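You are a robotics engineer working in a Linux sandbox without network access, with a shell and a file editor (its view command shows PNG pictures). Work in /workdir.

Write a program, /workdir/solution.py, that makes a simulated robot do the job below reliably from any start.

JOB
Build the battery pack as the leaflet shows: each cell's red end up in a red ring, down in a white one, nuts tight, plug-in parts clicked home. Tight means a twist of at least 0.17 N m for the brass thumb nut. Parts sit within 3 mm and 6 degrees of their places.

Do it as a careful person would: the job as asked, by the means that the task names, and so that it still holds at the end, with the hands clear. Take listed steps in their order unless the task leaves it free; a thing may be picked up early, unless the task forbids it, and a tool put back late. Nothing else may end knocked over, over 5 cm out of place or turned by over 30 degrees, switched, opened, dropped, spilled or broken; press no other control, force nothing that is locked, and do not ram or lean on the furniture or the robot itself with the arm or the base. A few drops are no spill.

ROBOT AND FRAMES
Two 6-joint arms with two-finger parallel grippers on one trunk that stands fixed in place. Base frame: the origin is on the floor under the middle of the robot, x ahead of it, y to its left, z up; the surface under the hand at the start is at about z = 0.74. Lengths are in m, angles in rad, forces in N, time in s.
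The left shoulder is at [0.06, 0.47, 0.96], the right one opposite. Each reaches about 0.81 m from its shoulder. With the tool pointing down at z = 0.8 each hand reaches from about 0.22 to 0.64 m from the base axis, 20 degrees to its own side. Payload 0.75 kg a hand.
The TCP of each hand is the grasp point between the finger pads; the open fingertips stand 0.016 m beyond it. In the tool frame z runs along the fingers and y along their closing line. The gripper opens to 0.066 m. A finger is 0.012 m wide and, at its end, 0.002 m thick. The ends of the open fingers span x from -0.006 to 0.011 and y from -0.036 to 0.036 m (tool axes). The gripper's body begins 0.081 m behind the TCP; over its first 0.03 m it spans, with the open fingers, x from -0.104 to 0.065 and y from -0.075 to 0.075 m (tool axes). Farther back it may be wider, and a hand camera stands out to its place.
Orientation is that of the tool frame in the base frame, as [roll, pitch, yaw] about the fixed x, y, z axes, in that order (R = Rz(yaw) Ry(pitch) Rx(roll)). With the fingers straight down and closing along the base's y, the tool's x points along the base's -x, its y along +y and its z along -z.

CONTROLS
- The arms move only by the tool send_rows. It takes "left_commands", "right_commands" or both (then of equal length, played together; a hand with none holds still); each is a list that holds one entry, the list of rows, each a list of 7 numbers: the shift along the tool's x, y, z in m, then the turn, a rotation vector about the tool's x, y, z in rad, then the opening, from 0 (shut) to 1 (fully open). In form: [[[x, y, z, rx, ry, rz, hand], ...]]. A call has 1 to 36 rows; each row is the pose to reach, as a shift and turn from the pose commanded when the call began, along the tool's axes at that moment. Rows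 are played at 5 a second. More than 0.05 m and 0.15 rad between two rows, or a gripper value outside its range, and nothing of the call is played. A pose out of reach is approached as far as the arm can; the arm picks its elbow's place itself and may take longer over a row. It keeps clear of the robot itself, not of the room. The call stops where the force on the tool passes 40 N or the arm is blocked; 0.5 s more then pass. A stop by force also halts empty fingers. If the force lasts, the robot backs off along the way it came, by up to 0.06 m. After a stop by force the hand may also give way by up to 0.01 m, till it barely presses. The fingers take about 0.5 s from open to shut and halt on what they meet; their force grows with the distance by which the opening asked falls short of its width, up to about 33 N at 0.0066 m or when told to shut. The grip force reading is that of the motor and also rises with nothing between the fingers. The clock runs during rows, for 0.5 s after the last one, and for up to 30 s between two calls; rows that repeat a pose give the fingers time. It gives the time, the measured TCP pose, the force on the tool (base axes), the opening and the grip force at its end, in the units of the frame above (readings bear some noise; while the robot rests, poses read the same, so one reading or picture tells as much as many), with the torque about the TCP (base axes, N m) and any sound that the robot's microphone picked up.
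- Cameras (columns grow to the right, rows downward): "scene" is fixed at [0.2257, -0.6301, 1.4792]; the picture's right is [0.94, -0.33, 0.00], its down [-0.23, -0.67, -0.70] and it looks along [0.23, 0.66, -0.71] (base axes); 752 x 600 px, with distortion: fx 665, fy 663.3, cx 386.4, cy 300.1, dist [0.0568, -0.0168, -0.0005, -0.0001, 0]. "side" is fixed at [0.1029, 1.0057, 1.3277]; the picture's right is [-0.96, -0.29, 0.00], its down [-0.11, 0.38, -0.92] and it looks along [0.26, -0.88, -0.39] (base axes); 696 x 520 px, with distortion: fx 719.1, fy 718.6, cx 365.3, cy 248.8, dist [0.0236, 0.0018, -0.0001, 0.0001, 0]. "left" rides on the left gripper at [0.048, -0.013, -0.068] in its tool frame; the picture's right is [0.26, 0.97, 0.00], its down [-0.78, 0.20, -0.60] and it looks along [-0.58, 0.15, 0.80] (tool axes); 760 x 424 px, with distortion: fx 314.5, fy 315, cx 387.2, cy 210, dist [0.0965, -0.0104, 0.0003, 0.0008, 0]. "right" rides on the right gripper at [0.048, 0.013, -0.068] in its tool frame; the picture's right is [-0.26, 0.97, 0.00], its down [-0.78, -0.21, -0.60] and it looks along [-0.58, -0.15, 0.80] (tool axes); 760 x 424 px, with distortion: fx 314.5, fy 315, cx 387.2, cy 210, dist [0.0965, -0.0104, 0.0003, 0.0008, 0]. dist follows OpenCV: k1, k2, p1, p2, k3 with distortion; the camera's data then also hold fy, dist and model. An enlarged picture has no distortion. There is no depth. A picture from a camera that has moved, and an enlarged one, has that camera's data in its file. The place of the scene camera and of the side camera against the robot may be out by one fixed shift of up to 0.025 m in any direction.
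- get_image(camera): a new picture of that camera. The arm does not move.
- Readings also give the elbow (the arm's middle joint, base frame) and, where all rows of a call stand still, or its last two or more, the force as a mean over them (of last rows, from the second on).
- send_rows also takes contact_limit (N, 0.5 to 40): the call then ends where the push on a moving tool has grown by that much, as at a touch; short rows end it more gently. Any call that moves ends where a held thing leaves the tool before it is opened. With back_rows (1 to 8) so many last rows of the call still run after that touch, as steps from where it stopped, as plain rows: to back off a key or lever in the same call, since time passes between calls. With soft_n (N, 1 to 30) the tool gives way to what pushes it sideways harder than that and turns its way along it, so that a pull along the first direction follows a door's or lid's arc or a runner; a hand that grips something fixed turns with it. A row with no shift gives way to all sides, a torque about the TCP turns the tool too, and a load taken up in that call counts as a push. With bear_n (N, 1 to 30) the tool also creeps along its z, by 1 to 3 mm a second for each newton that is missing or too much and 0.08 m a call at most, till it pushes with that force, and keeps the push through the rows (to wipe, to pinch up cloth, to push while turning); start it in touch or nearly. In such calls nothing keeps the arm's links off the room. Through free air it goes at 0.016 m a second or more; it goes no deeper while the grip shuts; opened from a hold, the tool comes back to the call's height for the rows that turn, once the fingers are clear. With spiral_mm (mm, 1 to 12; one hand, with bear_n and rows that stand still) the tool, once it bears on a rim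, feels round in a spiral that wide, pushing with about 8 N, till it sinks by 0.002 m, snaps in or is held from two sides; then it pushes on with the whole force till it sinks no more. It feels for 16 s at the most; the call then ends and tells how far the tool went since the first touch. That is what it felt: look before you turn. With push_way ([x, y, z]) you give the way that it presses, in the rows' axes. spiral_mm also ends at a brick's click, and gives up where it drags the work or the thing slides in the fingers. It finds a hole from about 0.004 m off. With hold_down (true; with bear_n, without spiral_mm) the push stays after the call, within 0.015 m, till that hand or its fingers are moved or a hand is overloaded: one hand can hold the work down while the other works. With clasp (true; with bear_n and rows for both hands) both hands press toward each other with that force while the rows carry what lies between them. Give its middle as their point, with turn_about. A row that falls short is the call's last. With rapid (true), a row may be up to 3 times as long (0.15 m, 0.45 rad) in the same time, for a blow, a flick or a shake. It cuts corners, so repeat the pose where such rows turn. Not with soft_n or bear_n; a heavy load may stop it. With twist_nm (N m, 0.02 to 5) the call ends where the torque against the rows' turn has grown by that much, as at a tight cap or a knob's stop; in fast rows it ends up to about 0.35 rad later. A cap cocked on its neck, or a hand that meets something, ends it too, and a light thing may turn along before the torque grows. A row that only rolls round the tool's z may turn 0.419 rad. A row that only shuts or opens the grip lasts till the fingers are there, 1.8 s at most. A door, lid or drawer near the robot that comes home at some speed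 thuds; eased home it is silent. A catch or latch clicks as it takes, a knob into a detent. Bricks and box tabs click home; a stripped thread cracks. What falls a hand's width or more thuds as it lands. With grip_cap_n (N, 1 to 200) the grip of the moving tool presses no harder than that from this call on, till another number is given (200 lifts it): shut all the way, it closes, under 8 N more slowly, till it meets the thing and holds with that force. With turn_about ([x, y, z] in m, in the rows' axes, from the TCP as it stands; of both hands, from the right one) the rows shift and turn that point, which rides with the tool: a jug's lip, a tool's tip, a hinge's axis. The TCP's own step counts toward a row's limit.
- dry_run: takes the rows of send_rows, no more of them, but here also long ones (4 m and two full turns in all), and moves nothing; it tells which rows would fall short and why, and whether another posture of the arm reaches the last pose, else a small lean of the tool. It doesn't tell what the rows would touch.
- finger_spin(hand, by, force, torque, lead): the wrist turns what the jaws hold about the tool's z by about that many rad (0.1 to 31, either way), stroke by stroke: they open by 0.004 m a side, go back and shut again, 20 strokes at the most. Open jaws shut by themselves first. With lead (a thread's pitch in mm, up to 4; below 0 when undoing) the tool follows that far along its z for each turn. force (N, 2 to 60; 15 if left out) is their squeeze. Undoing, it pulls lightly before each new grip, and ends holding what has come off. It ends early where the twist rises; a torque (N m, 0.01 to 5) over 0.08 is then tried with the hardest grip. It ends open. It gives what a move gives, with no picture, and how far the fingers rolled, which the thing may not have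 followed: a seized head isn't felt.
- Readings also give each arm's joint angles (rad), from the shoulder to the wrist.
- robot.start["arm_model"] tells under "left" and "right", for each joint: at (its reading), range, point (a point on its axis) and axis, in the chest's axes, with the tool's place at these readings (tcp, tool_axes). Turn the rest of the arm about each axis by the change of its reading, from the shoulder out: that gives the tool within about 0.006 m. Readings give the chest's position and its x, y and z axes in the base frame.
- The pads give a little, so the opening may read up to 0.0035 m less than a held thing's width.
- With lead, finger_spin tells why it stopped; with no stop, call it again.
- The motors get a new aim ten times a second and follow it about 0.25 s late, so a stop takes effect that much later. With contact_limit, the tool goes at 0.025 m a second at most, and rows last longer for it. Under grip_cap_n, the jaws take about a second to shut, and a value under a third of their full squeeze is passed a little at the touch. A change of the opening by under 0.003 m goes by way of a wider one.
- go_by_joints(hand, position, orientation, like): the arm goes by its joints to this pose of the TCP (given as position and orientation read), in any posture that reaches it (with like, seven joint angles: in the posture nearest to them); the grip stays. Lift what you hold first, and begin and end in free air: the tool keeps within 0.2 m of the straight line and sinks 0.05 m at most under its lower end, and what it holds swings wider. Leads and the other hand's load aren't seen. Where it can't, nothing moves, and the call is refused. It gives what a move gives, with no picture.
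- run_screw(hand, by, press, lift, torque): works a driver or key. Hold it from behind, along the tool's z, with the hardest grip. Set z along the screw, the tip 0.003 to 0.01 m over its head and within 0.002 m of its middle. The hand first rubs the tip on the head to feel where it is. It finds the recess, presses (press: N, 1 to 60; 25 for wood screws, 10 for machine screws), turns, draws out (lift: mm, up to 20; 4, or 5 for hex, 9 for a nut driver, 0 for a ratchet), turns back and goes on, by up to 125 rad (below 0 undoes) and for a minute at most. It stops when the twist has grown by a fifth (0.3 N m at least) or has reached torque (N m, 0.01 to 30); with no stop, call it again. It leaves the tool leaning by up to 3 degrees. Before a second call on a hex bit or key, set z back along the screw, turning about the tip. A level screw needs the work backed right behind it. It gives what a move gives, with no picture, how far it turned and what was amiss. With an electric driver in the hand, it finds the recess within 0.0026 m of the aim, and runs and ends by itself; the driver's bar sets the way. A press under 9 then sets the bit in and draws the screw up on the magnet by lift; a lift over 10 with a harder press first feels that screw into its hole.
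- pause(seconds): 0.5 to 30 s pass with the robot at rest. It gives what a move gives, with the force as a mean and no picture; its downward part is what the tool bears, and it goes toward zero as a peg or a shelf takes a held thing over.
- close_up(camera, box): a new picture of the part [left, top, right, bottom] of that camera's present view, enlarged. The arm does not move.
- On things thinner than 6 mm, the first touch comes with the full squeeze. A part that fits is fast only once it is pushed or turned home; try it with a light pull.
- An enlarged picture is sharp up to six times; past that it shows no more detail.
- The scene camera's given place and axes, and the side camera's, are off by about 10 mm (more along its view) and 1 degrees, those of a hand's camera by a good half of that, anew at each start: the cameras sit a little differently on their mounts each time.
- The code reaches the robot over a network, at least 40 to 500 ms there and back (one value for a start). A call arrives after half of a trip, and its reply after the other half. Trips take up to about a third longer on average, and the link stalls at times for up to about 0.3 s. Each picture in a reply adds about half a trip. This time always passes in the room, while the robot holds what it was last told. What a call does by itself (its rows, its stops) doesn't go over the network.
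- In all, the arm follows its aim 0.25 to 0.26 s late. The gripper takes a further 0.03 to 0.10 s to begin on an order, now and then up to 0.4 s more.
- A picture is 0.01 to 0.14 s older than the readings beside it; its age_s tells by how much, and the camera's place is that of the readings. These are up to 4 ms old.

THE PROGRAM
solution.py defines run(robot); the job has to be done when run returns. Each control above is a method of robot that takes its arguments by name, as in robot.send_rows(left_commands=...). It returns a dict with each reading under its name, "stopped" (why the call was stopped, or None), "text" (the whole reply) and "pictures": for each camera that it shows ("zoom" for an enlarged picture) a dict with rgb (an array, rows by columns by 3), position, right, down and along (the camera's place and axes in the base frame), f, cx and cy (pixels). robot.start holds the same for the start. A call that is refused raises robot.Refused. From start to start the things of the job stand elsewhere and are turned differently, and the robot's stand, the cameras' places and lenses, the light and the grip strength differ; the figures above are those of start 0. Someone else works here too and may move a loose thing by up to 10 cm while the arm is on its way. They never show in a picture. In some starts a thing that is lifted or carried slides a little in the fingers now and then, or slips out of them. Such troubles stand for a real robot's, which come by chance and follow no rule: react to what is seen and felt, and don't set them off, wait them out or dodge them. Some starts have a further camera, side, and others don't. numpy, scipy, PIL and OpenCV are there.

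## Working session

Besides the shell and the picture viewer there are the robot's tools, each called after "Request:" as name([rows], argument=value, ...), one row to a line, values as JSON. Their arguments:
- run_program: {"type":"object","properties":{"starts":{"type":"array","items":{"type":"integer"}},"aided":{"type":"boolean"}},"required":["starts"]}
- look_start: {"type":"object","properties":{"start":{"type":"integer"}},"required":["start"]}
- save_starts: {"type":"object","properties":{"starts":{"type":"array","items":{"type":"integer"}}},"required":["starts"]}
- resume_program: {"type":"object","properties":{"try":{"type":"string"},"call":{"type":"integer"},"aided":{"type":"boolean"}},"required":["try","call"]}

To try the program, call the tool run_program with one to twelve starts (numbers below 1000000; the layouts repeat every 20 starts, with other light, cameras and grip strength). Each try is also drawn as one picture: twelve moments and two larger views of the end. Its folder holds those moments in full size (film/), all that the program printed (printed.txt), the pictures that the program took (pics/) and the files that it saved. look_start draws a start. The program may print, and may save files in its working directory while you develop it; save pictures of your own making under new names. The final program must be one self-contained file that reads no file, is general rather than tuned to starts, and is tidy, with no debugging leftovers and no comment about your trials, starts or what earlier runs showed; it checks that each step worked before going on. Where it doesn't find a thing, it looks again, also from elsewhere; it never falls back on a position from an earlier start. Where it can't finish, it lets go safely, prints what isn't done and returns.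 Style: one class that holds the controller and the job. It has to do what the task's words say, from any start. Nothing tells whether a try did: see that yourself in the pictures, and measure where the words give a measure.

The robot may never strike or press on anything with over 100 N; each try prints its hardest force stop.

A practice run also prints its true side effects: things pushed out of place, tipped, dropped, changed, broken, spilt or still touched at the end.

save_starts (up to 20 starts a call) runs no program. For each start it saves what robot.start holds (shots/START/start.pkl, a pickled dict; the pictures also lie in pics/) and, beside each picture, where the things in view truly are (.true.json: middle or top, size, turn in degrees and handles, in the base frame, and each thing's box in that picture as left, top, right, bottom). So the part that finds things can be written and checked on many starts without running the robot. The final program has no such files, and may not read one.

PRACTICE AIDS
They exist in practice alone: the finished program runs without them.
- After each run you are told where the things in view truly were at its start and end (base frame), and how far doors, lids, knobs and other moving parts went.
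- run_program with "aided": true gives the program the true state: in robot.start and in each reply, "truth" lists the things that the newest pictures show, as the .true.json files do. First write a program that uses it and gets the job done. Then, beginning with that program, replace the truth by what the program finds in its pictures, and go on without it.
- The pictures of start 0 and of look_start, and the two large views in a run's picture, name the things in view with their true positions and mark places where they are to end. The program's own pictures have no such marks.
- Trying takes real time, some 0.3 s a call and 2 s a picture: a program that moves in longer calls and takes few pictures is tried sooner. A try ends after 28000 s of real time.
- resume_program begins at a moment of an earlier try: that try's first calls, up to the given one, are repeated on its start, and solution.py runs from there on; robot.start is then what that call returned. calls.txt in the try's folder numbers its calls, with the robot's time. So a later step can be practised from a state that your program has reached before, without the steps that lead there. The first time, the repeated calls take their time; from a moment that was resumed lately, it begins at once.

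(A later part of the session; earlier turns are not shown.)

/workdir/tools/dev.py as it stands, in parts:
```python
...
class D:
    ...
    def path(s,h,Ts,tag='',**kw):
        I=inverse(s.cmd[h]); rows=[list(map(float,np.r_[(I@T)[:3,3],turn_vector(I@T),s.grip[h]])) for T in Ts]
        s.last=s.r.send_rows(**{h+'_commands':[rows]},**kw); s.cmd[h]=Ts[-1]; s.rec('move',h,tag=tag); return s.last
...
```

Request:
run_program(starts=[64,65,66,67,68,69,70,71,72,73,74,75])

```text
start 64: the program ran to its end; ended at 2534 s after 1158 calls; force stops 0; side effects: none; picture: runs/042_start64/film.png
truly, at the start (base frame, m): teal lithium cell middle [0.375, 0.245, 0.757], turned 90.0 degrees; teal lithium cell middle [0.375, 0.195, 0.757], turned 90.0 degrees; teal lithium cell middle [0.375, 0.145, 0.757], turned 90.0 degrees; teal lithium cell middle [0.375, 0.095, 0.757], turned 90.0 degrees; teal lithium cell middle [0.475, 0.245, 0.757], turned 90.0 degrees; teal lithium cell middle [0.475, 0.195, 0.757], turned 90.0 degrees; teal lithium cell middle [0.475, 0.145, 0.757], turned 90.0 degrees; teal lithium cell middle [0.475, 0.095, 0.757], turned 90.0 degrees; cell spacer grid middle [0.365, -0.272, 0.769], turned -90.0 degrees; copper contact plate middle [0.585, 0.225, 0.756], turned -90.0 degrees; copper contact plate middle [0.585, 0.14, 0.756], turned -90.0 degrees; battery pack cover middle [0.46, -0.272, 0.767], turned -90.0 degrees; brass thumb nut middle [0.555, 0.078, 0.754], turned 90.0 degrees; brass thumb nut middle [0.61, 0.078, 0.754], turned 90.0 degrees; green temperature probe middle [0.57, -0.262, 0.772], turned -90.0 degrees; blue blade fuse middle [0.57, -0.21, 0.761], turned -90.0 degrees
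truly, at the end (base frame, m): teal lithium cell middle [0.486, -0.066, 0.791], turned 135.0 degrees; teal lithium cell middle [0.486, -0.032, 0.791], turned 134.0 degrees; teal lithium cell middle [0.487, -0.006, 0.791], turned -30.0 degrees; teal lithium cell middle [0.52, -0.007, 0.791], turned 147.0 degrees; teal lithium cell middle [0.486, -0.092, 0.791], turned 178.0 degrees; teal lithium cell middle [0.52, -0.093, 0.79], turned -46.0 degrees; teal lithium cell middle [0.52, -0.066, 0.791], turned 132.0 degrees; teal lithium cell middle [0.52, -0.033, 0.791], turned -8.0 degrees; cell spacer grid middle [0.503, -0.049, 0.821], turned 89.0 degrees; copper contact plate middle [0.503, -0.079, 0.831], turned 89.0 degrees; copper contact plate middle [0.503, -0.019, 0.831], turned -91.0 degrees; battery pack cover middle [0.504, -0.049, 0.847], turned -91.0 degrees; brass thumb nut middle [0.504, 0.023, 0.853], turned -141.0 degrees; brass thumb nut middle [0.503, -0.121, 0.852], turned 58.0 degrees; green temperature probe middle [0.49, -0.049, 0.844], turned -77.0 degrees; blue blade fuse middle [0.512, -0.013, 0.858], turned -91.0 degrees
Trouble: the cell slipped from the fingers.
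The pack is built.

start 65: the program ran to its end; ended at 2043 s after 995 calls; force stops 0; side effects: none; picture: runs/042_start65/film.png
truly, at the start (base frame, m): teal lithium cell middle [0.375, 0.245, 0.757], turned 90.0 degrees; teal lithium cell middle [0.375, 0.195, 0.757], turned 90.0 degrees; teal lithium cell middle [0.375, 0.145, 0.757], turned 90.0 degrees; teal lithium cell middle [0.375, 0.095, 0.757], turned 90.0 degrees; teal lithium cell middle [0.475, 0.245, 0.757], turned 90.0 degrees; teal lithium cell middle [0.475, 0.195, 0.757], turned 90.0 degrees; teal lithium cell middle [0.475, 0.145, 0.757], turned 90.0 degrees; teal lithium cell middle [0.475, 0.095, 0.757], turned 90.0 degrees; cell spacer grid middle [0.365, -0.272, 0.769], turned -90.0 degrees; copper contact plate middle [0.585, 0.225, 0.756], turned -90.0 degrees; copper contact plate middle [0.585, 0.14, 0.756], turned -90.0 degrees; battery pack cover middle [0.46, -0.272, 0.767], turned -90.0 degrees; brass thumb nut middle [0.555, 0.078, 0.754], turned 90.0 degrees; brass thumb nut middle [0.61, 0.078, 0.754], turned 90.0 degrees; green temperature probe middle [0.57, -0.262, 0.772], turned -90.0 degrees; blue blade fuse middle [0.57, -0.21, 0.761], turned -90.0 degrees
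truly, at the end (base frame, m): teal lithium cell middle [0.486, -0.069, 0.791], turned 134.0 degrees; teal lithium cell middle [0.486, -0.035, 0.791], turned 136.0 degrees; teal lithium cell middle [0.485, -0.009, 0.791], turned -42.0 degrees; teal lithium cell middle [0.52, -0.009, 0.791], turned 135.0 degrees; teal lithium cell middle [0.486, -0.095, 0.791], turned 180.0 degrees; teal lithium cell middle [0.52, -0.095, 0.79], turned -43.0 degrees; teal lithium cell middle [0.52, -0.069, 0.791], turned 135.0 degrees; teal lithium cell middle [0.52, -0.035, 0.791], turned -45.0 degrees; cell spacer grid middle [0.503, -0.052, 0.821], turned 91.0 degrees; copper contact plate middle [0.503, -0.082, 0.831], turned 90.0 degrees; copper contact plate middle [0.503, -0.021, 0.831], turned -89.0 degrees; battery pack cover middle [0.503, -0.052, 0.847], turned -89.0 degrees; brass thumb nut middle [0.502, 0.02, 0.853], turned 167.0 degrees; brass thumb nut middle [0.504, -0.124, 0.852], turned 14.0 degrees; green temperature probe middle [0.489, -0.052, 0.843], turned -148.0 degrees; blue blade fuse middle [0.511, -0.015, 0.858], turned -89.0 degrees
Trouble: the nut is not where it was.
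The pack is built.

start 66: the program ran to its end; ended at 2159 s after 1084 calls; force stops 0; side effects: none; picture: runs/042_start66/film.png
truly, at the start (base frame, m): teal lithium cell middle [0.375, 0.245, 0.757], turned 90.0 degrees; teal lithium cell middle [0.375, 0.195, 0.757], turned 90.0 degrees; teal lithium cell middle [0.375, 0.145, 0.757], turned 90.0 degrees; teal lithium cell middle [0.375, 0.095, 0.757], turned 90.0 degrees; teal lithium cell middle [0.475, 0.245, 0.757], turned 90.0 degrees; teal lithium cell middle [0.475, 0.195, 0.757], turned 90.0 degrees; teal lithium cell middle [0.475, 0.145, 0.757], turned 90.0 degrees; teal lithium cell middle [0.475, 0.095, 0.757], turned 90.0 degrees; cell spacer grid middle [0.365, -0.272, 0.769], turned -90.0 degrees; copper contact plate middle [0.585, 0.225, 0.756], turned -90.0 degrees; copper contact plate middle [0.585, 0.14, 0.756], turned -90.0 degrees; battery pack cover middle [0.46, -0.272, 0.767], turned -90.0 degrees; brass thumb nut middle [0.555, 0.078, 0.754], turned 90.0 degrees; brass thumb nut middle [0.61, 0.078, 0.754], turned 90.0 degrees; green temperature probe middle [0.57, -0.262, 0.772], turned -90.0 degrees; blue blade fuse middle [0.57, -0.21, 0.761], turned -90.0 degrees
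truly, at the end (base frame, m): teal lithium cell middle [0.49, -0.068, 0.791], turned 134.0 degrees; teal lithium cell middle [0.492, -0.034, 0.791], turned 48.0 degrees; teal lithium cell middle [0.493, -0.008, 0.791], turned -27.0 degrees; teal lithium cell middle [0.526, -0.009, 0.791], turned 147.0 degrees; teal lithium cell middle [0.489, -0.094, 0.791], turned 180.0 degrees; teal lithium cell middle [0.523, -0.095, 0.79], turned -65.0 degrees; teal lithium cell middle [0.524, -0.069, 0.791], turned 132.0 degrees; teal lithium cell middle [0.525, -0.035, 0.791], turned -46.0 degrees; cell spacer grid middle [0.508, -0.052, 0.821], turned 88.0 degrees; copper contact plate middle [0.507, -0.082, 0.831], turned 88.0 degrees; copper contact plate middle [0.509, -0.022, 0.831], turned -91.0 degrees; battery pack cover middle [0.508, -0.052, 0.847], turned -92.0 degrees; brass thumb nut middle [0.51, 0.02, 0.853], turned 172.0 degrees; brass thumb nut middle [0.505, -0.124, 0.852], turned 72.0 degrees; green temperature probe middle [0.494, -0.052, 0.843], turned -71.0 degrees; blue blade fuse middle [0.518, -0.016, 0.858], turned -92.0 degrees
Trouble: the cell slipped from the fingers.
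Trouble: the cell slipped from the fingers.
Trouble: the plate slipped from the fingers.
The pack is built.

start 67: the program ran to its end; ended at 2191 s after 1099 calls; force stops 0; side effects: none; picture: runs/042_start67/film.png
truly, at the start (base frame, m): teal lithium cell middle [0.375, 0.245, 0.757], turned 90.0 degrees; teal lithium cell middle [0.375, 0.195, 0.757], turned 90.0 degrees; teal lithium cell middle [0.375, 0.145, 0.757], turned 90.0 degrees; teal lithium cell middle [0.375, 0.095, 0.757], turned 90.0 degrees; teal lithium cell middle [0.475, 0.245, 0.757], turned 90.0 degrees; teal lithium cell middle [0.475, 0.195, 0.757], turned 90.0 degrees; teal lithium cell middle [0.475, 0.145, 0.757], turned 90.0 degrees; teal lithium cell middle [0.475, 0.095, 0.757], turned 90.0 degrees; cell spacer grid middle [0.365, -0.272, 0.769], turned -90.0 degrees; copper contact plate middle [0.585, 0.225, 0.756], turned -90.0 degrees; copper contact plate middle [0.585, 0.14, 0.756], turned -90.0 degrees; battery pack cover middle [0.46, -0.272, 0.767], turned -90.0 degrees; brass thumb nut middle [0.555, 0.078, 0.754], turned 90.0 degrees; brass thumb nut middle [0.61, 0.078, 0.754], turned 90.0 degrees; green temperature probe middle [0.57, -0.262, 0.772], turned -90.0 degrees; blue blade fuse middle [0.57, -0.21, 0.761], turned -90.0 degrees
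truly, at the end (base frame, m): teal lithium cell middle [0.491, -0.071, 0.791], turned 134.0 degrees; teal lithium cell middle [0.493, -0.038, 0.791], turned 134.0 degrees; teal lithium cell middle [0.494, -0.012, 0.791], turned -111.0 degrees; teal lithium cell middle [0.528, -0.013, 0.791], turned 132.0 degrees; teal lithium cell middle [0.49, -0.097, 0.791], turned 179.0 degrees; teal lithium cell middle [0.524, -0.099, 0.79], turned -46.0 degrees; teal lithium cell middle [0.525, -0.073, 0.791], turned 133.0 degrees; teal lithium cell middle [0.527, -0.039, 0.791], turned -64.0 degrees; cell spacer grid middle [0.509, -0.055, 0.821], turned 88.0 degrees; copper contact plate middle [0.508, -0.085, 0.831], turned 89.0 degrees; copper contact plate middle [0.511, -0.025, 0.831], turned -91.0 degrees; battery pack cover middle [0.509, -0.056, 0.847], turned -92.0 degrees; brass thumb nut middle [0.512, 0.017, 0.853], turned -169.0 degrees; brass thumb nut middle [0.506, -0.127, 0.852], turned 38.0 degrees; green temperature probe middle [0.495, -0.055, 0.843], turned -70.0 degrees; blue blade fuse middle [0.519, -0.02, 0.859], turned -93.0 degrees
Trouble: the cell slipped from the fingers.
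Trouble: the plate slipped from the fingers.
Trouble: the plate is not where it was.
The pack is built.

start 68: the program ran to its end; ended at 2300 s after 1122 calls; force stops 0; side effects: none; picture: runs/042_start68/film.png
truly, at the start (base frame, m): teal lithium cell middle [0.375, 0.245, 0.757], turned 90.0 degrees; teal lithium cell middle [0.375, 0.195, 0.757], turned 90.0 degrees; teal lithium cell middle [0.375, 0.145, 0.757], turned 90.0 degrees; teal lithium cell middle [0.375, 0.095, 0.757], turned 90.0 degrees; teal lithium cell middle [0.475, 0.245, 0.757], turned 90.0 degrees; teal lithium cell middle [0.475, 0.195, 0.757], turned 90.0 degrees; teal lithium cell middle [0.475, 0.145, 0.757], turned 90.0 degrees; teal lithium cell middle [0.475, 0.095, 0.757], turned 90.0 degrees; cell spacer grid middle [0.365, -0.272, 0.769], turned -90.0 degrees; copper contact plate middle [0.585, 0.225, 0.756], turned -90.0 degrees; copper contact plate middle [0.585, 0.14, 0.756], turned -90.0 degrees; battery pack cover middle [0.46, -0.272, 0.767], turned -90.0 degrees; brass thumb nut middle [0.555, 0.078, 0.754], turned 90.0 degrees; brass thumb nut middle [0.61, 0.078, 0.754], turned 90.0 degrees; green temperature probe middle [0.57, -0.262, 0.772], turned -90.0 degrees; blue blade fuse middle [0.57, -0.21, 0.761], turned -90.0 degrees
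truly, at the end (base frame, m): teal lithium cell middle [0.491, -0.071, 0.791], turned 134.0 degrees; teal lithium cell middle [0.492, -0.038, 0.791], turned 133.0 degrees; teal lithium cell middle [0.492, -0.012, 0.791], turned -43.0 degrees; teal lithium cell middle [0.526, -0.013, 0.791], turned 133.0 degrees; teal lithium cell middle [0.49, -0.097, 0.791], turned 177.0 degrees; teal lithium cell middle [0.524, -0.099, 0.79], turned -32.0 degrees; teal lithium cell middle [0.525, -0.072, 0.791], turned 132.0 degrees; teal lithium cell middle [0.526, -0.039, 0.791], turned -48.0 degrees; cell spacer grid middle [0.508, -0.055, 0.821], turned 88.0 degrees; copper contact plate middle [0.508, -0.085, 0.831], turned 88.0 degrees; copper contact plate middle [0.509, -0.025, 0.831], turned -91.0 degrees; battery pack cover middle [0.509, -0.055, 0.847], turned -92.0 degrees; brass thumb nut middle [0.511, 0.017, 0.853], turned -140.0 degrees; brass thumb nut middle [0.506, -0.127, 0.852], turned 70.0 degrees; green temperature probe middle [0.495, -0.054, 0.843], turned -72.0 degrees; blue blade fuse middle [0.518, -0.019, 0.858], turned -92.0 degrees
Trouble: the fingers missed the fuse.
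The pack is built.

start 69: the program ran to its end; ended at 2318 s after 1047 calls; force stops 0; side effects: none; picture: runs/042_start69/film.png
truly, at the start (base frame, m): teal lithium cell middle [0.375, 0.245, 0.757], turned 90.0 degrees; teal lithium cell middle [0.375, 0.195, 0.757], turned 90.0 degrees; teal lithium cell middle [0.375, 0.145, 0.757], turned 90.0 degrees; teal lithium cell middle [0.375, 0.095, 0.757], turned 90.0 degrees; teal lithium cell middle [0.475, 0.245, 0.757], turned 90.0 degrees; teal lithium cell middle [0.475, 0.195, 0.757], turned 90.0 degrees; teal lithium cell middle [0.475, 0.145, 0.757], turned 90.0 degrees; teal lithium cell middle [0.475, 0.095, 0.757], turned 90.0 degrees; cell spacer grid middle [0.365, -0.272, 0.769], turned -90.0 degrees; copper contact plate middle [0.585, 0.225, 0.756], turned -90.0 degrees; copper contact plate middle [0.585, 0.14, 0.756], turned -90.0 degrees; battery pack cover middle [0.46, -0.272, 0.767], turned -90.0 degrees; brass thumb nut middle [0.555, 0.078, 0.754], turned 90.0 degrees; brass thumb nut middle [0.61, 0.078, 0.754], turned 90.0 degrees; green temperature probe middle [0.57, -0.262, 0.772], turned -90.0 degrees; blue blade fuse middle [0.57, -0.21, 0.761], turned -90.0 degrees
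truly, at the end (base frame, m): teal lithium cell middle [0.482, -0.066, 0.791], turned 135.0 degrees; teal lithium cell middle [0.482, -0.033, 0.791], turned 135.0 degrees; teal lithium cell middle [0.482, -0.007, 0.791], turned -44.0 degrees; teal lithium cell middle [0.516, -0.007, 0.791], turned 135.0 degrees; teal lithium cell middle [0.483, -0.093, 0.791], turned 177.0 degrees; teal lithium cell middle [0.517, -0.092, 0.79], turned -47.0 degrees; teal lithium cell middle [0.516, -0.066, 0.791], turned 134.0 degrees; teal lithium cell middle [0.516, -0.033, 0.791], turned -46.0 degrees; cell spacer grid middle [0.499, -0.05, 0.821], turned 90.0 degrees; copper contact plate middle [0.499, -0.079, 0.831], turned 91.0 degrees; copper contact plate middle [0.499, -0.02, 0.831], turned -89.0 degrees; battery pack cover middle [0.5, -0.05, 0.847], turned -89.0 degrees; brass thumb nut middle [0.498, 0.022, 0.853], turned -148.0 degrees; brass thumb nut middle [0.5, -0.122, 0.852], turned -41.0 degrees; green temperature probe middle [0.486, -0.05, 0.843], turned -62.0 degrees; blue blade fuse middle [0.507, -0.013, 0.859], turned -89.0 degrees
The pack is built.

start 70: the program ran to its end; ended at 2240 s after 1098 calls; force stops 0; side effects: none; picture: runs/042_start70/film.png
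truly, at the start (base frame, m): teal lithium cell middle [0.375, 0.245, 0.757], turned 90.0 degrees; teal lithium cell middle [0.375, 0.195, 0.757], turned 90.0 degrees; teal lithium cell middle [0.375, 0.145, 0.757], turned 90.0 degrees; teal lithium cell middle [0.375, 0.095, 0.757], turned 90.0 degrees; teal lithium cell middle [0.475, 0.245, 0.757], turned 90.0 degrees; teal lithium cell middle [0.475, 0.195, 0.757], turned 90.0 degrees; teal lithium cell middle [0.475, 0.145, 0.757], turned 90.0 degrees; teal lithium cell middle [0.475, 0.095, 0.757], turned 90.0 degrees; cell spacer grid middle [0.365, -0.272, 0.769], turned -90.0 degrees; copper contact plate middle [0.585, 0.225, 0.756], turned -90.0 degrees; copper contact plate middle [0.585, 0.14, 0.756], turned -90.0 degrees; battery pack cover middle [0.46, -0.272, 0.767], turned -90.0 degrees; brass thumb nut middle [0.555, 0.078, 0.754], turned 90.0 degrees; brass thumb nut middle [0.61, 0.078, 0.754], turned 90.0 degrees; green temperature probe middle [0.57, -0.262, 0.772], turned -90.0 degrees; blue blade fuse middle [0.57, -0.21, 0.761], turned -90.0 degrees
truly, at the end (base frame, m): teal lithium cell middle [0.492, -0.072, 0.791], turned 134.0 degrees; teal lithium cell middle [0.493, -0.038, 0.791], turned 135.0 degrees; teal lithium cell middle [0.494, -0.012, 0.791], turned -44.0 degrees; teal lithium cell middle [0.527, -0.013, 0.791], turned 133.0 degrees; teal lithium cell middle [0.492, -0.098, 0.791], turned 178.0 degrees; teal lithium cell middle [0.525, -0.099, 0.79], turned -88.0 degrees; teal lithium cell middle [0.526, -0.073, 0.791], turned 135.0 degrees; teal lithium cell middle [0.527, -0.039, 0.791], turned -46.0 degrees; cell spacer grid middle [0.51, -0.056, 0.821], turned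 89.0 degrees; copper contact plate middle [0.51, -0.086, 0.831], turned 89.0 degrees; copper contact plate middle [0.51, -0.025, 0.831], turned -91.0 degrees; battery pack cover middle [0.51, -0.056, 0.847], turned -91.0 degrees; brass thumb nut middle [0.511, 0.017, 0.853], turned 167.0 degrees; brass thumb nut middle [0.508, -0.127, 0.852], turned 82.0 degrees; green temperature probe middle [0.496, -0.055, 0.843], turned -80.0 degrees; blue blade fuse middle [0.519, -0.02, 0.858], turned -91.0 degrees
Trouble: the cell slipped from the fingers.
Trouble: the cell slipped from the fingers.
Trouble: the grid slipped from the fingers.
The pack is built.

start 71: the program ran to its end; ended at 2044 s after 1065 calls; force stops 0; side effects: none; picture: runs/042_start71/film.png
truly, at the start (base frame, m): teal lithium cell middle [0.375, 0.245, 0.757], turned 90.0 degrees; teal lithium cell middle [0.375, 0.195, 0.757], turned 90.0 degrees; teal lithium cell middle [0.375, 0.145, 0.757], turned 90.0 degrees; teal lithium cell middle [0.375, 0.095, 0.757], turned 90.0 degrees; teal lithium cell middle [0.475, 0.245, 0.757], turned 90.0 degrees; teal lithium cell middle [0.475, 0.195, 0.757], turned 90.0 degrees; teal lithium cell middle [0.475, 0.145, 0.757], turned 90.0 degrees; teal lithium cell middle [0.475, 0.095, 0.757], turned 90.0 degrees; cell spacer grid middle [0.365, -0.272, 0.769], turned -90.0 degrees; copper contact plate middle [0.585, 0.225, 0.756], turned -90.0 degrees; copper contact plate middle [0.585, 0.14, 0.756], turned -90.0 degrees; battery pack cover middle [0.46, -0.272, 0.767], turned -90.0 degrees; brass thumb nut middle [0.555, 0.078, 0.754], turned 90.0 degrees; brass thumb nut middle [0.61, 0.078, 0.754], turned 90.0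 degrees; green temperature probe middle [0.57, -0.262, 0.772], turned -90.0 degrees; blue blade fuse middle [0.57, -0.21, 0.761], turned -90.0 degrees
truly, at the end (base frame, m): teal lithium cell middle [0.484, -0.068, 0.791], turned 133.0 degrees; teal lithium cell middle [0.484, -0.035, 0.791], turned 137.0 degrees; teal lithium cell middle [0.483, -0.009, 0.791], turned -42.0 degrees; teal lithium cell middle [0.517, -0.008, 0.791], turned 137.0 degrees; teal lithium cell middle [0.485, -0.094, 0.79], turned 179.0 degrees; teal lithium cell middle [0.519, -0.094, 0.79], turned -29.0 degrees; teal lithium cell middle [0.518, -0.068, 0.791], turned 135.0 degrees; teal lithium cell middle [0.518, -0.034, 0.791], turned -44.0 degrees; cell spacer grid middle [0.501, -0.051, 0.821], turned -89.0 degrees; copper contact plate middle [0.5, -0.021, 0.831], turned -88.0 degrees; copper contact plate middle [0.501, -0.081, 0.831], turned -89.0 degrees; battery pack cover middle [0.501, -0.051, 0.847], turned -89.0 degrees; brass thumb nut middle [0.5, 0.021, 0.853], turned -128.0 degrees; brass thumb nut middle [0.502, -0.123, 0.852], turned 39.0 degrees; green temperature probe middle [0.487, -0.051, 0.843], turned -59.0 degrees; blue blade fuse middle [0.509, -0.015, 0.859], turned -89.0 degrees
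Trouble: the grid slipped from the fingers.
The pack is built.

start 72: the program ran to its end; ended at 2028 s after 1025 calls; force stops 0; side effects: none; picture: runs/042_start72/film.png
truly, at the start (base frame, m): teal lithium cell middle [0.375, 0.245, 0.757], turned 90.0 degrees; teal lithium cell middle [0.375, 0.195, 0.757], turned 90.0 degrees; teal lithium cell middle [0.375, 0.145, 0.757], turned 90.0 degrees; teal lithium cell middle [0.375, 0.095, 0.757], turned 90.0 degrees; teal lithium cell middle [0.475, 0.245, 0.757], turned 90.0 degrees; teal lithium cell middle [0.475, 0.195, 0.757], turned 90.0 degrees; teal lithium cell middle [0.475, 0.145, 0.757], turned 90.0 degrees; teal lithium cell middle [0.475, 0.095, 0.757], turned 90.0 degrees; cell spacer grid middle [0.365, -0.272, 0.769], turned -90.0 degrees; copper contact plate middle [0.585, 0.225, 0.756], turned -90.0 degrees; copper contact plate middle [0.585, 0.14, 0.756], turned -90.0 degrees; battery pack cover middle [0.46, -0.272, 0.767], turned -90.0 degrees; brass thumb nut middle [0.555, 0.078, 0.754], turned 90.0 degrees; brass thumb nut middle [0.61, 0.078, 0.754], turned 90.0 degrees; green temperature probe middle [0.57, -0.262, 0.772], turned -90.0 degrees; blue blade fuse middle [0.57, -0.21, 0.761], turned -90.0 degrees
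truly, at the end (base frame, m): teal lithium cell middle [0.488, -0.075, 0.791], turned 136.0 degrees; teal lithium cell middle [0.488, -0.042, 0.791], turned 137.0 degrees; teal lithium cell middle [0.487, -0.016, 0.791], turned -44.0 degrees; teal lithium cell middle [0.521, -0.015, 0.791], turned 137.0 degrees; teal lithium cell middle [0.488, -0.102, 0.791], turned 134.0 degrees; teal lithium cell middle [0.521, -0.101, 0.79], turned -45.0 degrees; teal lithium cell middle [0.521, -0.075, 0.791], turned 150.0 degrees; teal lithium cell middle [0.521, -0.042, 0.791], turned -46.0 degrees; cell spacer grid middle [0.505, -0.058, 0.821], turned 90.0 degrees; copper contact plate middle [0.505, -0.089, 0.831], turned 90.0 degrees; copper contact plate middle [0.504, -0.028, 0.831], turned -90.0 degrees; battery pack cover middle [0.505, -0.059, 0.847], turned -90.0 degrees; brass thumb nut middle [0.504, 0.013, 0.853], turned -107.0 degrees; brass thumb nut middle [0.504, -0.131, 0.852], turned -33.0 degrees; green temperature probe middle [0.491, -0.059, 0.843], turned 23.0 degrees; blue blade fuse middle [0.513, -0.022, 0.859], turned -90.0 degrees
The pack is built.

start 73: the program ran to its end; ended at 2419 s after 1062 calls; force stops 0; side effects: none; picture: runs/042_start73/film.png
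truly, at the start (base frame, m): teal lithium cell middle [0.375, 0.245, 0.757], turned 90.0 degrees; teal lithium cell middle [0.375, 0.195, 0.757], turned 90.0 degrees; teal lithium cell middle [0.375, 0.145, 0.757], turned 90.0 degrees; teal lithium cell middle [0.375, 0.095, 0.757], turned 90.0 degrees; teal lithium cell middle [0.475, 0.245, 0.757], turned 90.0 degrees; teal lithium cell middle [0.475, 0.195, 0.757], turned 90.0 degrees; teal lithium cell middle [0.475, 0.145, 0.757], turned 90.0 degrees; teal lithium cell middle [0.475, 0.095, 0.757], turned 90.0 degrees; cell spacer grid middle [0.365, -0.272, 0.769], turned -90.0 degrees; copper contact plate middle [0.585, 0.225, 0.756], turned -90.0 degrees; copper contact plate middle [0.585, 0.14, 0.756], turned -90.0 degrees; battery pack cover middle [0.46, -0.272, 0.767], turned -90.0 degrees; brass thumb nut middle [0.555, 0.078, 0.754], turned 90.0 degrees; brass thumb nut middle [0.61, 0.078, 0.754], turned 90.0 degrees; green temperature probe middle [0.57, -0.262, 0.772], turned -90.0 degrees; blue blade fuse middle [0.57, -0.21, 0.761], turned -90.0 degrees
truly, at the end (base frame, m): teal lithium cell middle [0.486, -0.068, 0.791], turned 134.0 degrees; teal lithium cell middle [0.486, -0.034, 0.791], turned 134.0 degrees; teal lithium cell middle [0.486, -0.008, 0.791], turned -29.0 degrees; teal lithium cell middle [0.52, -0.009, 0.791], turned 150.0 degrees; teal lithium cell middle [0.485, -0.094, 0.79], turned 180.0 degrees; teal lithium cell middle [0.519, -0.094, 0.79], turned -46.0 degrees; teal lithium cell middle [0.52, -0.068, 0.791], turned 136.0 degrees; teal lithium cell middle [0.52, -0.035, 0.791], turned -46.0 degrees; cell spacer grid middle [0.503, -0.051, 0.821], turned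 89.0 degrees; copper contact plate middle [0.502, -0.082, 0.831], turned -91.0 degrees; copper contact plate middle [0.503, -0.021, 0.831], turned -91.0 degrees; battery pack cover middle [0.503, -0.052, 0.847], turned -91.0 degrees; brass thumb nut middle [0.504, 0.021, 0.853], turned -133.0 degrees; brass thumb nut middle [0.502, -0.123, 0.852], turned 62.0 degrees; green temperature probe middle [0.489, -0.052, 0.843], turned 27.0 degrees; blue blade fuse middle [0.511, -0.016, 0.858], turned -91.0 degrees
Trouble: the fingers did not get round the cover.
The pack is built.

start 74: the program ran to its end; ended at 2384 s after 1008 calls; force stops 0; side effects: none; picture: runs/042_start74/film.png
truly, at the start (base frame, m): teal lithium cell middle [0.375, 0.245, 0.757], turned 90.0 degrees; teal lithium cell middle [0.375, 0.195, 0.757], turned 90.0 degrees; teal lithium cell middle [0.375, 0.145, 0.757], turned 90.0 degrees; teal lithium cell middle [0.375, 0.095, 0.757], turned 90.0 degrees; teal lithium cell middle [0.475, 0.245, 0.757], turned 90.0 degrees; teal lithium cell middle [0.475, 0.195, 0.757], turned 90.0 degrees; teal lithium cell middle [0.475, 0.145, 0.757], turned 90.0 degrees; teal lithium cell middle [0.475, 0.095, 0.757], turned 90.0 degrees; cell spacer grid middle [0.365, -0.272, 0.769], turned -90.0 degrees; copper contact plate middle [0.585, 0.225, 0.756], turned -90.0 degrees; copper contact plate middle [0.585, 0.14, 0.756], turned -90.0 degrees; battery pack cover middle [0.46, -0.272, 0.767], turned -90.0 degrees; brass thumb nut middle [0.555, 0.078, 0.754], turned 90.0 degrees; brass thumb nut middle [0.61, 0.078, 0.754], turned 90.0 degrees; green temperature probe middle [0.57, -0.262, 0.772], turned -90.0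 degrees; blue blade fuse middle [0.57, -0.21, 0.761], turned -90.0 degrees
truly, at the end (base frame, m): teal lithium cell middle [0.487, -0.071, 0.791], turned 136.0 degrees; teal lithium cell middle [0.486, -0.037, 0.791], turned 136.0 degrees; teal lithium cell middle [0.485, -0.011, 0.791], turned -41.0 degrees; teal lithium cell middle [0.519, -0.01, 0.791], turned 137.0 degrees; teal lithium cell middle [0.487, -0.097, 0.791], turned -177.0 degrees; teal lithium cell middle [0.521, -0.096, 0.79], turned -43.0 degrees; teal lithium cell middle [0.521, -0.07, 0.791], turned 136.0 degrees; teal lithium cell middle [0.52, -0.036, 0.791], turned -43.0 degrees; cell spacer grid middle [0.503, -0.053, 0.821], turned 92.0 degrees; copper contact plate middle [0.504, -0.083, 0.831], turned 91.0 degrees; copper contact plate middle [0.503, -0.023, 0.831], turned -88.0 degrees; battery pack cover middle [0.504, -0.053, 0.847], turned -89.0 degrees; brass thumb nut middle [0.501, 0.018, 0.853], turned -84.0 degrees; brass thumb nut middle [0.505, -0.126, 0.852], turned 72.0 degrees; green temperature probe middle [0.49, -0.054, 0.843], turned -85.0 degrees; blue blade fuse middle [0.511, -0.017, 0.858], turned -89.0 degrees
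The pack is built.

start 75: the program ran to its end; ended at 1983 s after 1005 calls; force stops 0; side effects: none; picture: runs/042_start75/film.png
truly, at the start (base frame, m): teal lithium cell middle [0.375, 0.245, 0.757], turned 90.0 degrees; teal lithium cell middle [0.375, 0.195, 0.757], turned 90.0 degrees; teal lithium cell middle [0.375, 0.145, 0.757], turned 90.0 degrees; teal lithium cell middle [0.375, 0.095, 0.757], turned 90.0 degrees; teal lithium cell middle [0.475, 0.245, 0.757], turned 90.0 degrees; teal lithium cell middle [0.475, 0.195, 0.757], turned 90.0 degrees; teal lithium cell middle [0.475, 0.145, 0.757], turned 90.0 degrees; teal lithium cell middle [0.475, 0.095, 0.757], turned 90.0 degrees; cell spacer grid middle [0.365, -0.272, 0.769], turned -90.0 degrees; copper contact plate middle [0.585, 0.225, 0.756], turned -90.0 degrees; copper contact plate middle [0.585, 0.14, 0.756], turned -90.0 degrees; battery pack cover middle [0.46, -0.272, 0.767], turned -90.0 degrees; brass thumb nut middle [0.555, 0.078, 0.754], turned 90.0 degrees; brass thumb nut middle [0.61, 0.078, 0.754], turned 90.0 degrees; green temperature probe middle [0.57, -0.262, 0.772], turned -90.0 degrees; blue blade fuse middle [0.57, -0.21, 0.761], turned -90.0 degrees
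truly, at the end (base frame, m): teal lithium cell middle [0.485, -0.069, 0.791], turned 135.0 degrees; teal lithium cell middle [0.485, -0.035, 0.791], turned 136.0 degrees; teal lithium cell middle [0.485, -0.009, 0.791], turned -58.0 degrees; teal lithium cell middle [0.519, -0.009, 0.791], turned 152.0 degrees; teal lithium cell middle [0.485, -0.095, 0.791], turned 179.0 degrees; teal lithium cell middle [0.519, -0.095, 0.79], turned -44.0 degrees; teal lithium cell middle [0.519, -0.068, 0.791], turned 134.0 degrees; teal lithium cell middle [0.519, -0.035, 0.791], turned -46.0 degrees; cell spacer grid middle [0.502, -0.052, 0.821], turned 90.0 degrees; copper contact plate middle [0.503, -0.082, 0.831], turned 90.0 degrees; copper contact plate middle [0.502, -0.022, 0.831], turned -90.0 degrees; battery pack cover middle [0.502, -0.052, 0.847], turned -90.0 degrees; brass thumb nut middle [0.502, 0.02, 0.853], turned 167.0 degrees; brass thumb nut middle [0.503, -0.124, 0.852], turned 79.0 degrees; green temperature probe middle [0.488, -0.052, 0.843], turned -65.0 degrees; blue blade fuse middle [0.51, -0.016, 0.858], turned -90.0 degrees
The pack is built.
```

```bash
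cd /workdir && ls runs/042_start64 runs/042_start64/film | head -40; ls runs/042_start64/pics | wc -l; ls runs/042_start64/pics | tail -4; cat runs/042_start64/printed.txt | tail; tail -5 runs/042_start64/calls.txt | cut -c1-200; ls tools
```

```text
runs/042_start64:
calls.txt
film
film.png
pics
printed.txt
solution.py

runs/042_start64/film:
00_0s.png
01_68s.png
02_147s.png
03_232s.png
04_362s.png
05_560s.png
06_861s.png
07_1063s.png
08_1308s.png
09_1614s.png
10_2093s.png
11_2534s.png
440
991_zoom.json
991_zoom.png
996_zoom.json
996_zoom.png
Trouble: the cell slipped from the fingers.
The pack is built.
1154 2524.3 s send_rows
1155 2527.4 s send_rows
1156 2529.2 s send_rows
1157 2530.1 s go_by_joints
1158 2533.9 s send_rows
after.py
afterz.py
bp.py
build.py
cal1.py
cal2.py
dev.py
devrun.py
dimfit.py
e.py
exp_nut1.py
fing.py
fit1.py
fit2.py
fr.py
lib.py
mont.py
near.py
plan.py
reg.py
show.py
stats.py
sub.py
t.py
t2.py
tr.py
wrapper.py
wrapper_keep.py
```

View /workdir/runs/042_start66/film.png

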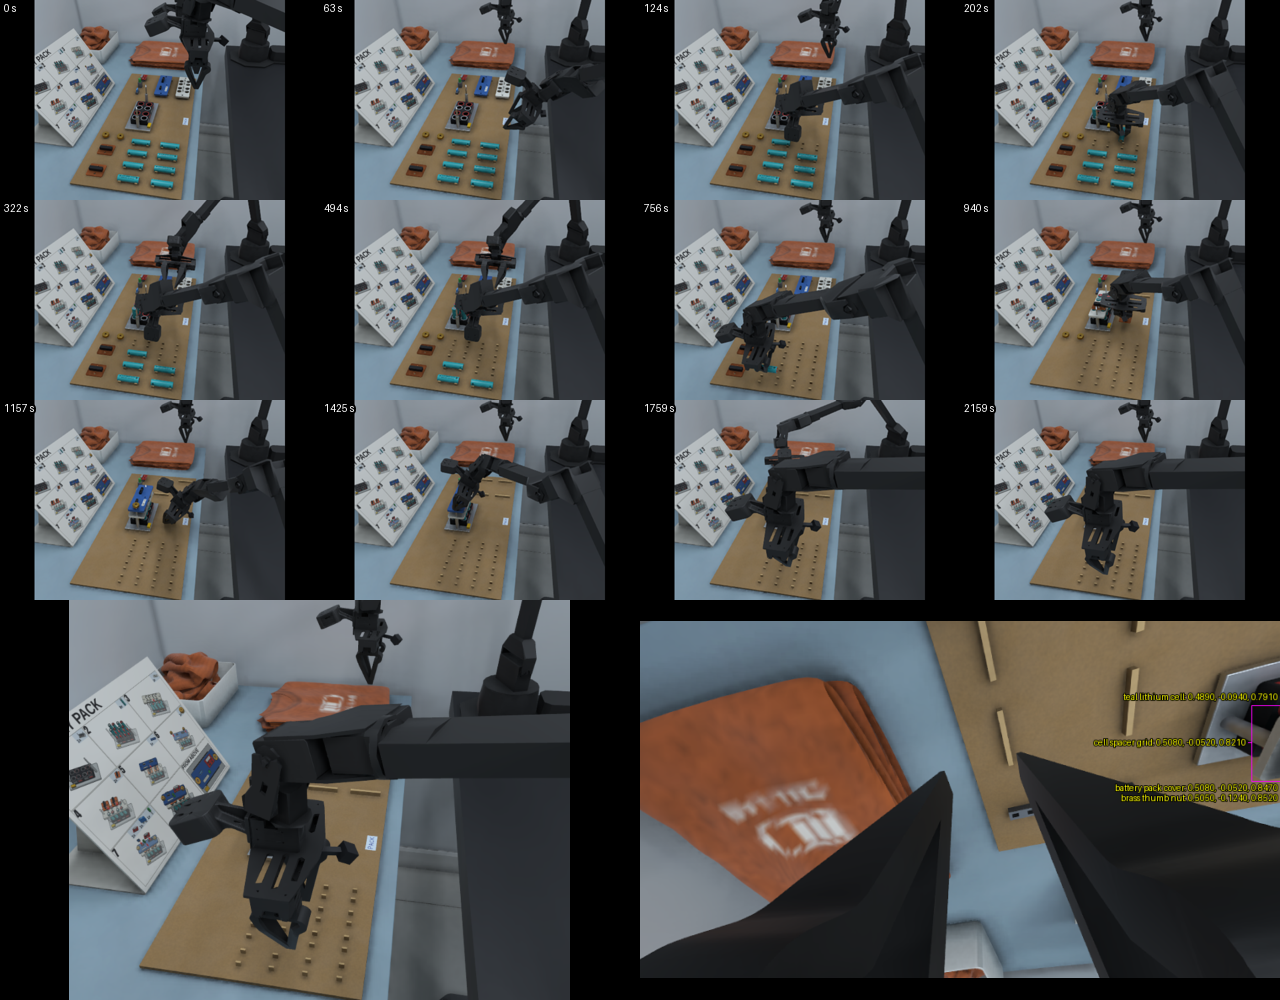

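```bash
cd /workdir && cat > tools/t.py <<'E'
import glob,os,cv2,numpy as np
tiles=[]
for s in range(64,76):
    fs=sorted(glob.glob(f'runs/042_start{s}/pics/*.png'),key=lambda f:int(os.path.basename(f).split('_')[0]))
    im=cv2.imread(fs[-2])
    h,w=im.shape[:2]; k=min(400/w,330/h)
    im=cv2.resize(im,None,fx=k,fy=k,interpolation=cv2.INTER_AREA)
    t=np.zeros((330,400,3),np.uint8); t[:im.shape[0],:im.shape[1]]=im
    cv2.putText(t,f'{s} '+os.path.basename(fs[-2]),(4,16),0,0.5,(0,255,255),1)
    tiles.append(t)
cv2.imwrite('v/end042.png',np.vstack([np.hstack(tiles[i:i+4]) for i in (0,4,8)]))
E
python3 tools/t.py; ls -la v/end042.png
```

```text
-rw-r--r-- 1 agent agent 1392298 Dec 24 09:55 v/end042.png
```

View /workdir/v/end042.png

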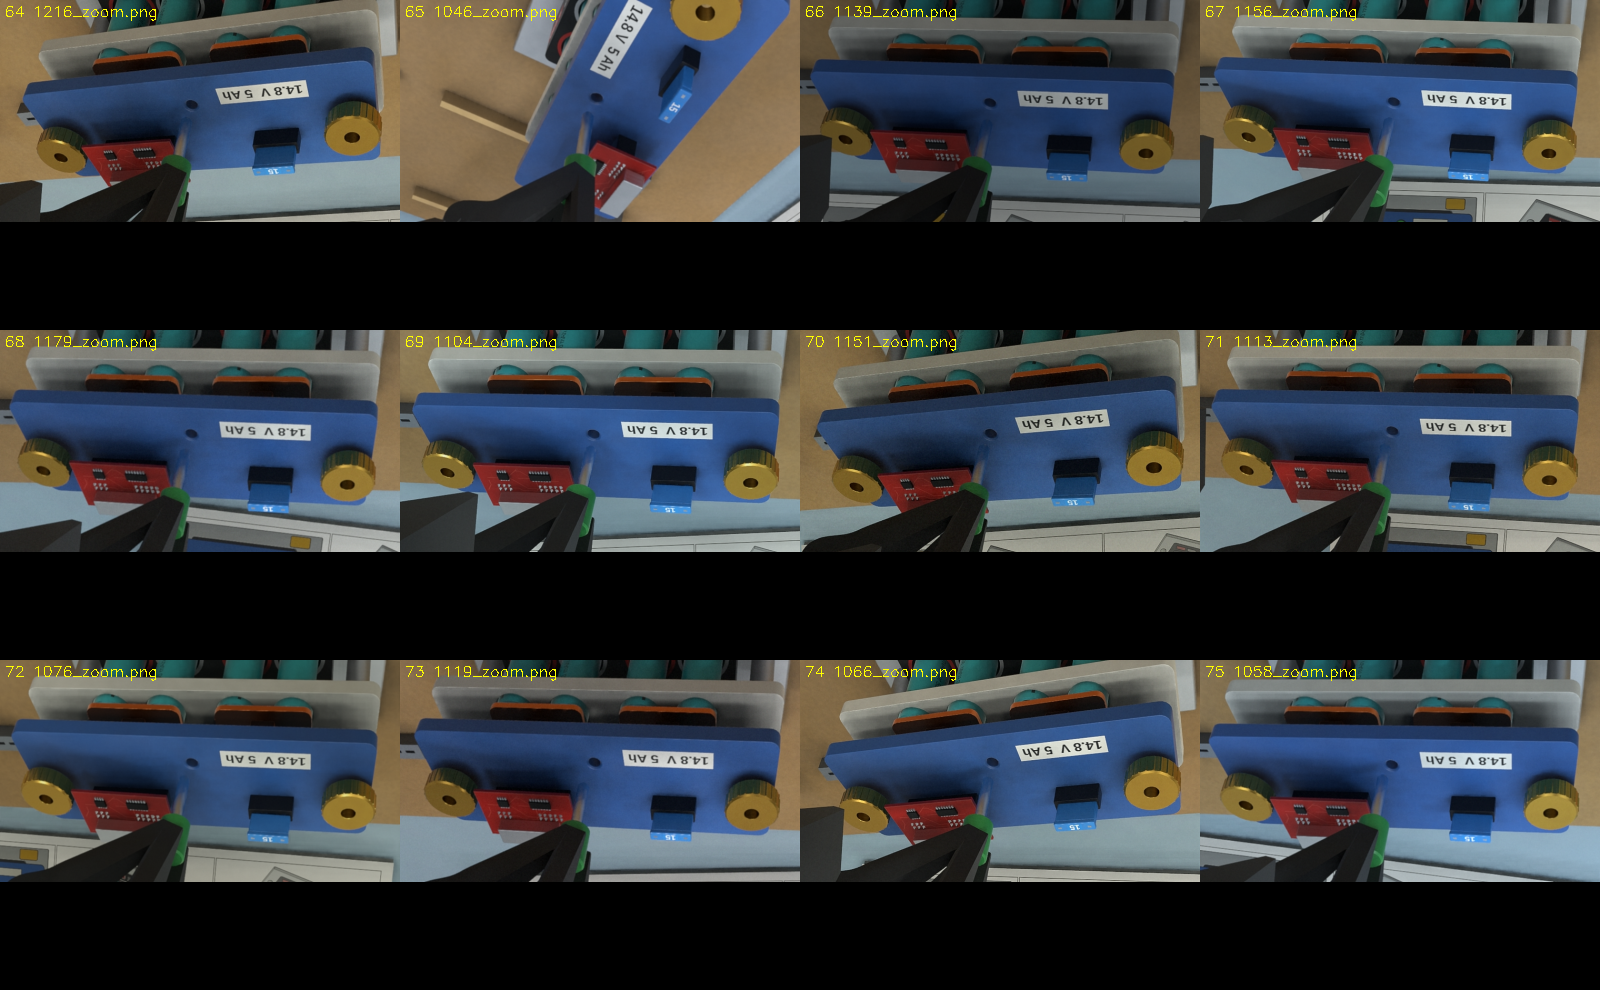

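```bash
cd /workdir && cat runs/042_start64/pics/996_zoom.json | head -c 700; echo; cat > tools/t.py <<'E'
import glob,os,cv2,json,numpy as np
tiles=[]
for s in range(64,76):
    fs=sorted(glob.glob(f'runs/042_start{s}/pics/*zoom.png'),key=lambda f:int(os.path.basename(f).split('_')[0]))
    best=None
    for f in fs:
        c=json.load(open(f[:-4]+'.json')); im=cv2.imread(f)
        R=np.array([c['right'],c['down'],c['along']]); p=np.array(c['position'])
        P=np.array([[0.503+dx,-0.052+dy,0.823] for dx in(-.017,.017) for dy in (-.043,.043)])
        l=(P-p)@R.T; uv=l[:,:2]/l[:,2:]*c['f']+[c['cx'],c['cy']]
        if (l[:,2]<0).any() or (uv<0).any() or (uv>im.shape[1::-1]).any(): continue
        m=np.zeros(im.shape[:2],np.uint8); cv2.fillConvexPoly(m,cv2.convexHull(uv.astype(np.int32)),1)
        h=cv2.cvtColor(im,cv2.COLOR_BGR2HSV)[m>0].astype(int)
        blue=((abs(h[:,0]-111)<8)&(h[:,1]>120)).mean(); cop=((abs(h[:,0]-10)<5)&(h[:,1]>140)&(h[:,2]>90)).mean()
        white=((h[:,1]<50)&(h[:,2]>110)).mean(); teal=((abs(h[:,0]-90)<9)&(h[:,1]>90)).mean()
        if blue>0.2: break
        if cop<0.01 and white>0.25 and teal>0.05: best=f
    im=cv2.imread(best) if best else np.zeros((300,400,3),np.uint8)
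    h,w=im.shape[:2]; k=min(400/w,260/h)
    im=cv2.resize(im,None,fx=k,fy=k,interpolation=cv2.INTER_AREA)
    t=np.zeros((260,400,3),np.uint8); t[:im.shape[0],:im.shape[1]]=im
    cv2.putText(t,f'{s} '+os.path.basename(best or ''),(4,16),0,0.5,(0,255,255),1)
    tiles.append(t); print(s,best)
cv2.imwrite('v/pol042.png',np.vstack([np.hstack(tiles[i:i+4]) for i in (0,4,8)]))
E
python3 tools/t.py
```

```text
{"position": [0.4988, -0.1763, 0.9268], "right": [-0.9998, 0.0101, 0.0158], "down": [0.0182, 0.7151, 0.6988], "along": [-0.0043, 0.699, -0.7151], "f": 555.5, "cx": 380.0, "cy": 303.7, "age_s": 0.036}
64 None
65 None
66 None
67 None
68 None
69 runs/042_start69/pics/011_zoom.png
70 None
71 None
72 None
73 None
74 None
75 None
```

```bash
cd /workdir && cat > tools/t.py <<'E'
import glob,os,cv2,json,numpy as np
tiles=[]
for s in range(64,76):
    fs=sorted(glob.glob(f'runs/042_start{s}/pics/*zoom.png'),key=lambda f:int(os.path.basename(f).split('_')[0]))
    best=None;top=0
    for f in fs:
        im=cv2.imread(f); H,W=im.shape[:2]
        c=json.load(open(f[:-4]+'.json'))
        R=np.array([c['right'],c['down'],c['along']]); p=np.array(c['position'])
        l=(np.array([0.503,-0.052,0.823])-p)@R.T; uv=l[:2]/l[2]*c['f']+[c['cx'],c['cy']]
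        if l[2]<0 or (uv<0).any() or (uv>(W,H)).any() or W/c['f']*l[2]<0.15: continue
        h=cv2.cvtColor(im,cv2.COLOR_BGR2HSV).reshape(-1,3).astype(int)
        blue=((abs(h[:,0]-111)<8)&(h[:,1]>140)).mean()
        white=((h[:,1]<45)&(h[:,2]>110)).mean(); teal=((abs(h[:,0]-90)<9)&(h[:,1]>90)).mean()
        n=int(os.path.basename(f).split('_')[0])
        if blue>0.15 and n>200: break
        cop=((abs(h[:,0]-9)<4)&(h[:,1]>150)&(h[:,2]>90)).mean()
        if n>200 and cop<0.004 and white>0.1 and teal>0.01 and blue<0.05: best=f
    im=cv2.imread(best) if best else np.zeros((300,400,3),np.uint8)
    h,w=im.shape[:2]; k=min(400/w,260/h)
    im=cv2.resize(im,None,fx=k,fy=k,interpolation=cv2.INTER_AREA)
    t=np.zeros((260,400,3),np.uint8); t[:im.shape[0],:im.shape[1]]=im
    cv2.putText(t,f'{s} '+os.path.basename(best or ''),(4,16),0,0.5,(0,255,255),1)
    tiles.append(t); print(s,best)
cv2.imwrite('v/pol042.png',np.vstack([np.hstack(tiles[i:i+4]) for i in (0,4,8)]))
E
python3 tools/t.py
```

```text
64 runs/042_start64/pics/501_zoom.png
65 runs/042_start65/pics/480_zoom.png
66 runs/042_start66/pics/532_zoom.png
67 runs/042_start67/pics/519_zoom.png
68 runs/042_start68/pics/482_zoom.png
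69 runs/042_start69/pics/482_zoom.png
70 runs/042_start70/pics/539_zoom.png
71 runs/042_start71/pics/516_zoom.png
72 runs/042_start72/pics/476_zoom.png
73 runs/042_start73/pics/495_zoom.png
74 runs/042_start74/pics/505_zoom.png
75 runs/042_start75/pics/497_zoom.png
```

View /workdir/v/pol042.png

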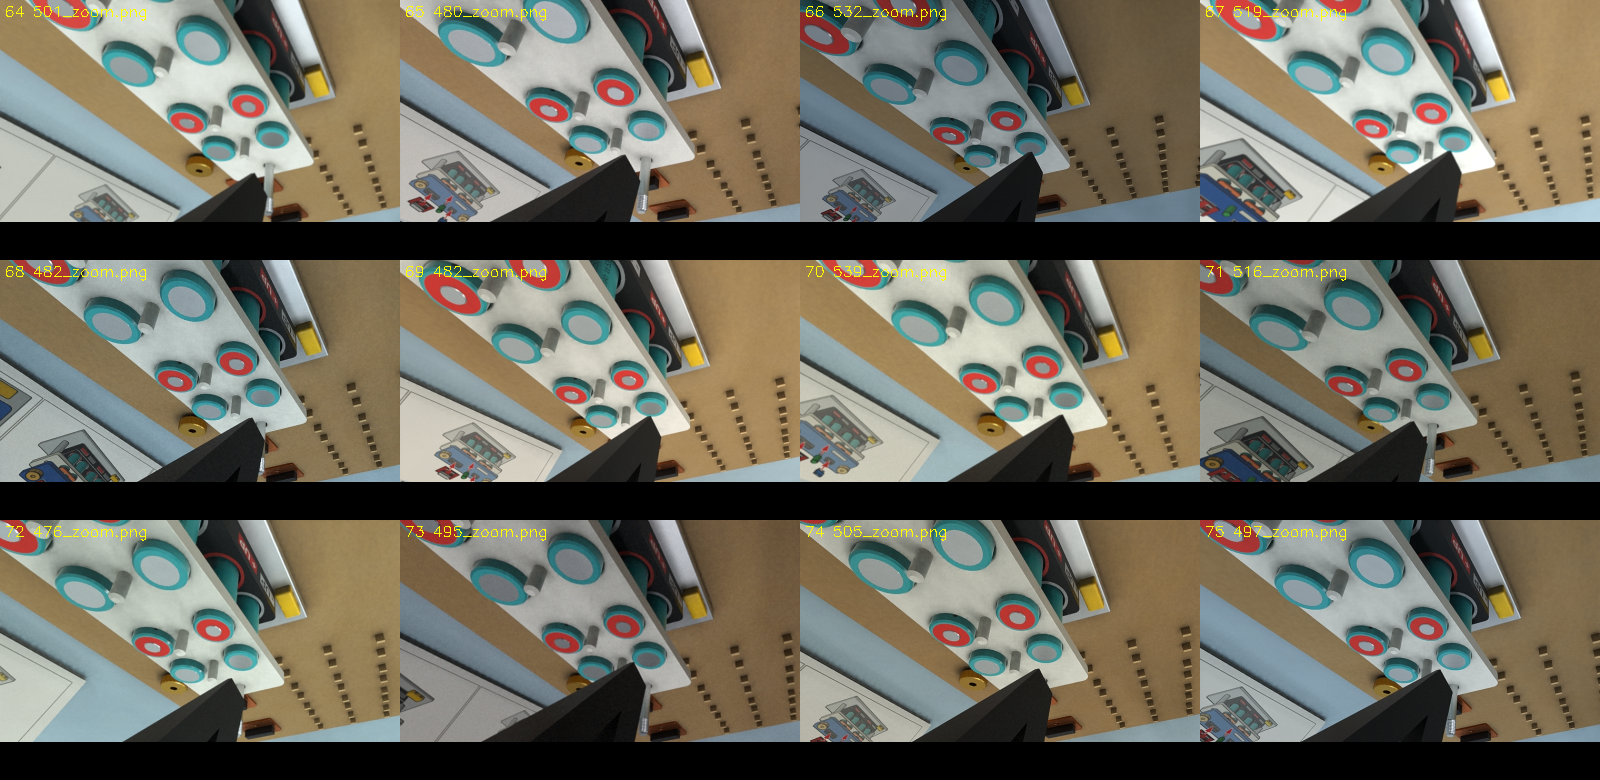

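```bash
cd /workdir && cat > tools/t2.py <<'E'
import glob,os,cv2,numpy as np
tiles=[]
for s in range(64,76):
    fs=sorted(glob.glob(f'runs/042_start{s}/pics/*zoom.png'),key=lambda f:int(os.path.basename(f).split('_')[0]))
    im=cv2.imread(fs[0]); h,w=im.shape[:2]; k=min(400/w,260/h)
    im=cv2.resize(im,None,fx=k,fy=k,interpolation=cv2.INTER_AREA)
    t=np.zeros((260,400,3),np.uint8); t[:im.shape[0],:im.shape[1]]=im
    cv2.putText(t,f'{s} '+os.path.basename(fs[0]),(4,16),0,0.5,(0,255,255),1)
    tiles.append(t)
cv2.imwrite('v/ring042.png',np.vstack([np.hstack(tiles[i:i+4]) for i in (0,4,8)]))
E
python3 tools/t2.py; ls v/ring042.png
```

```text
v/ring042.png
```

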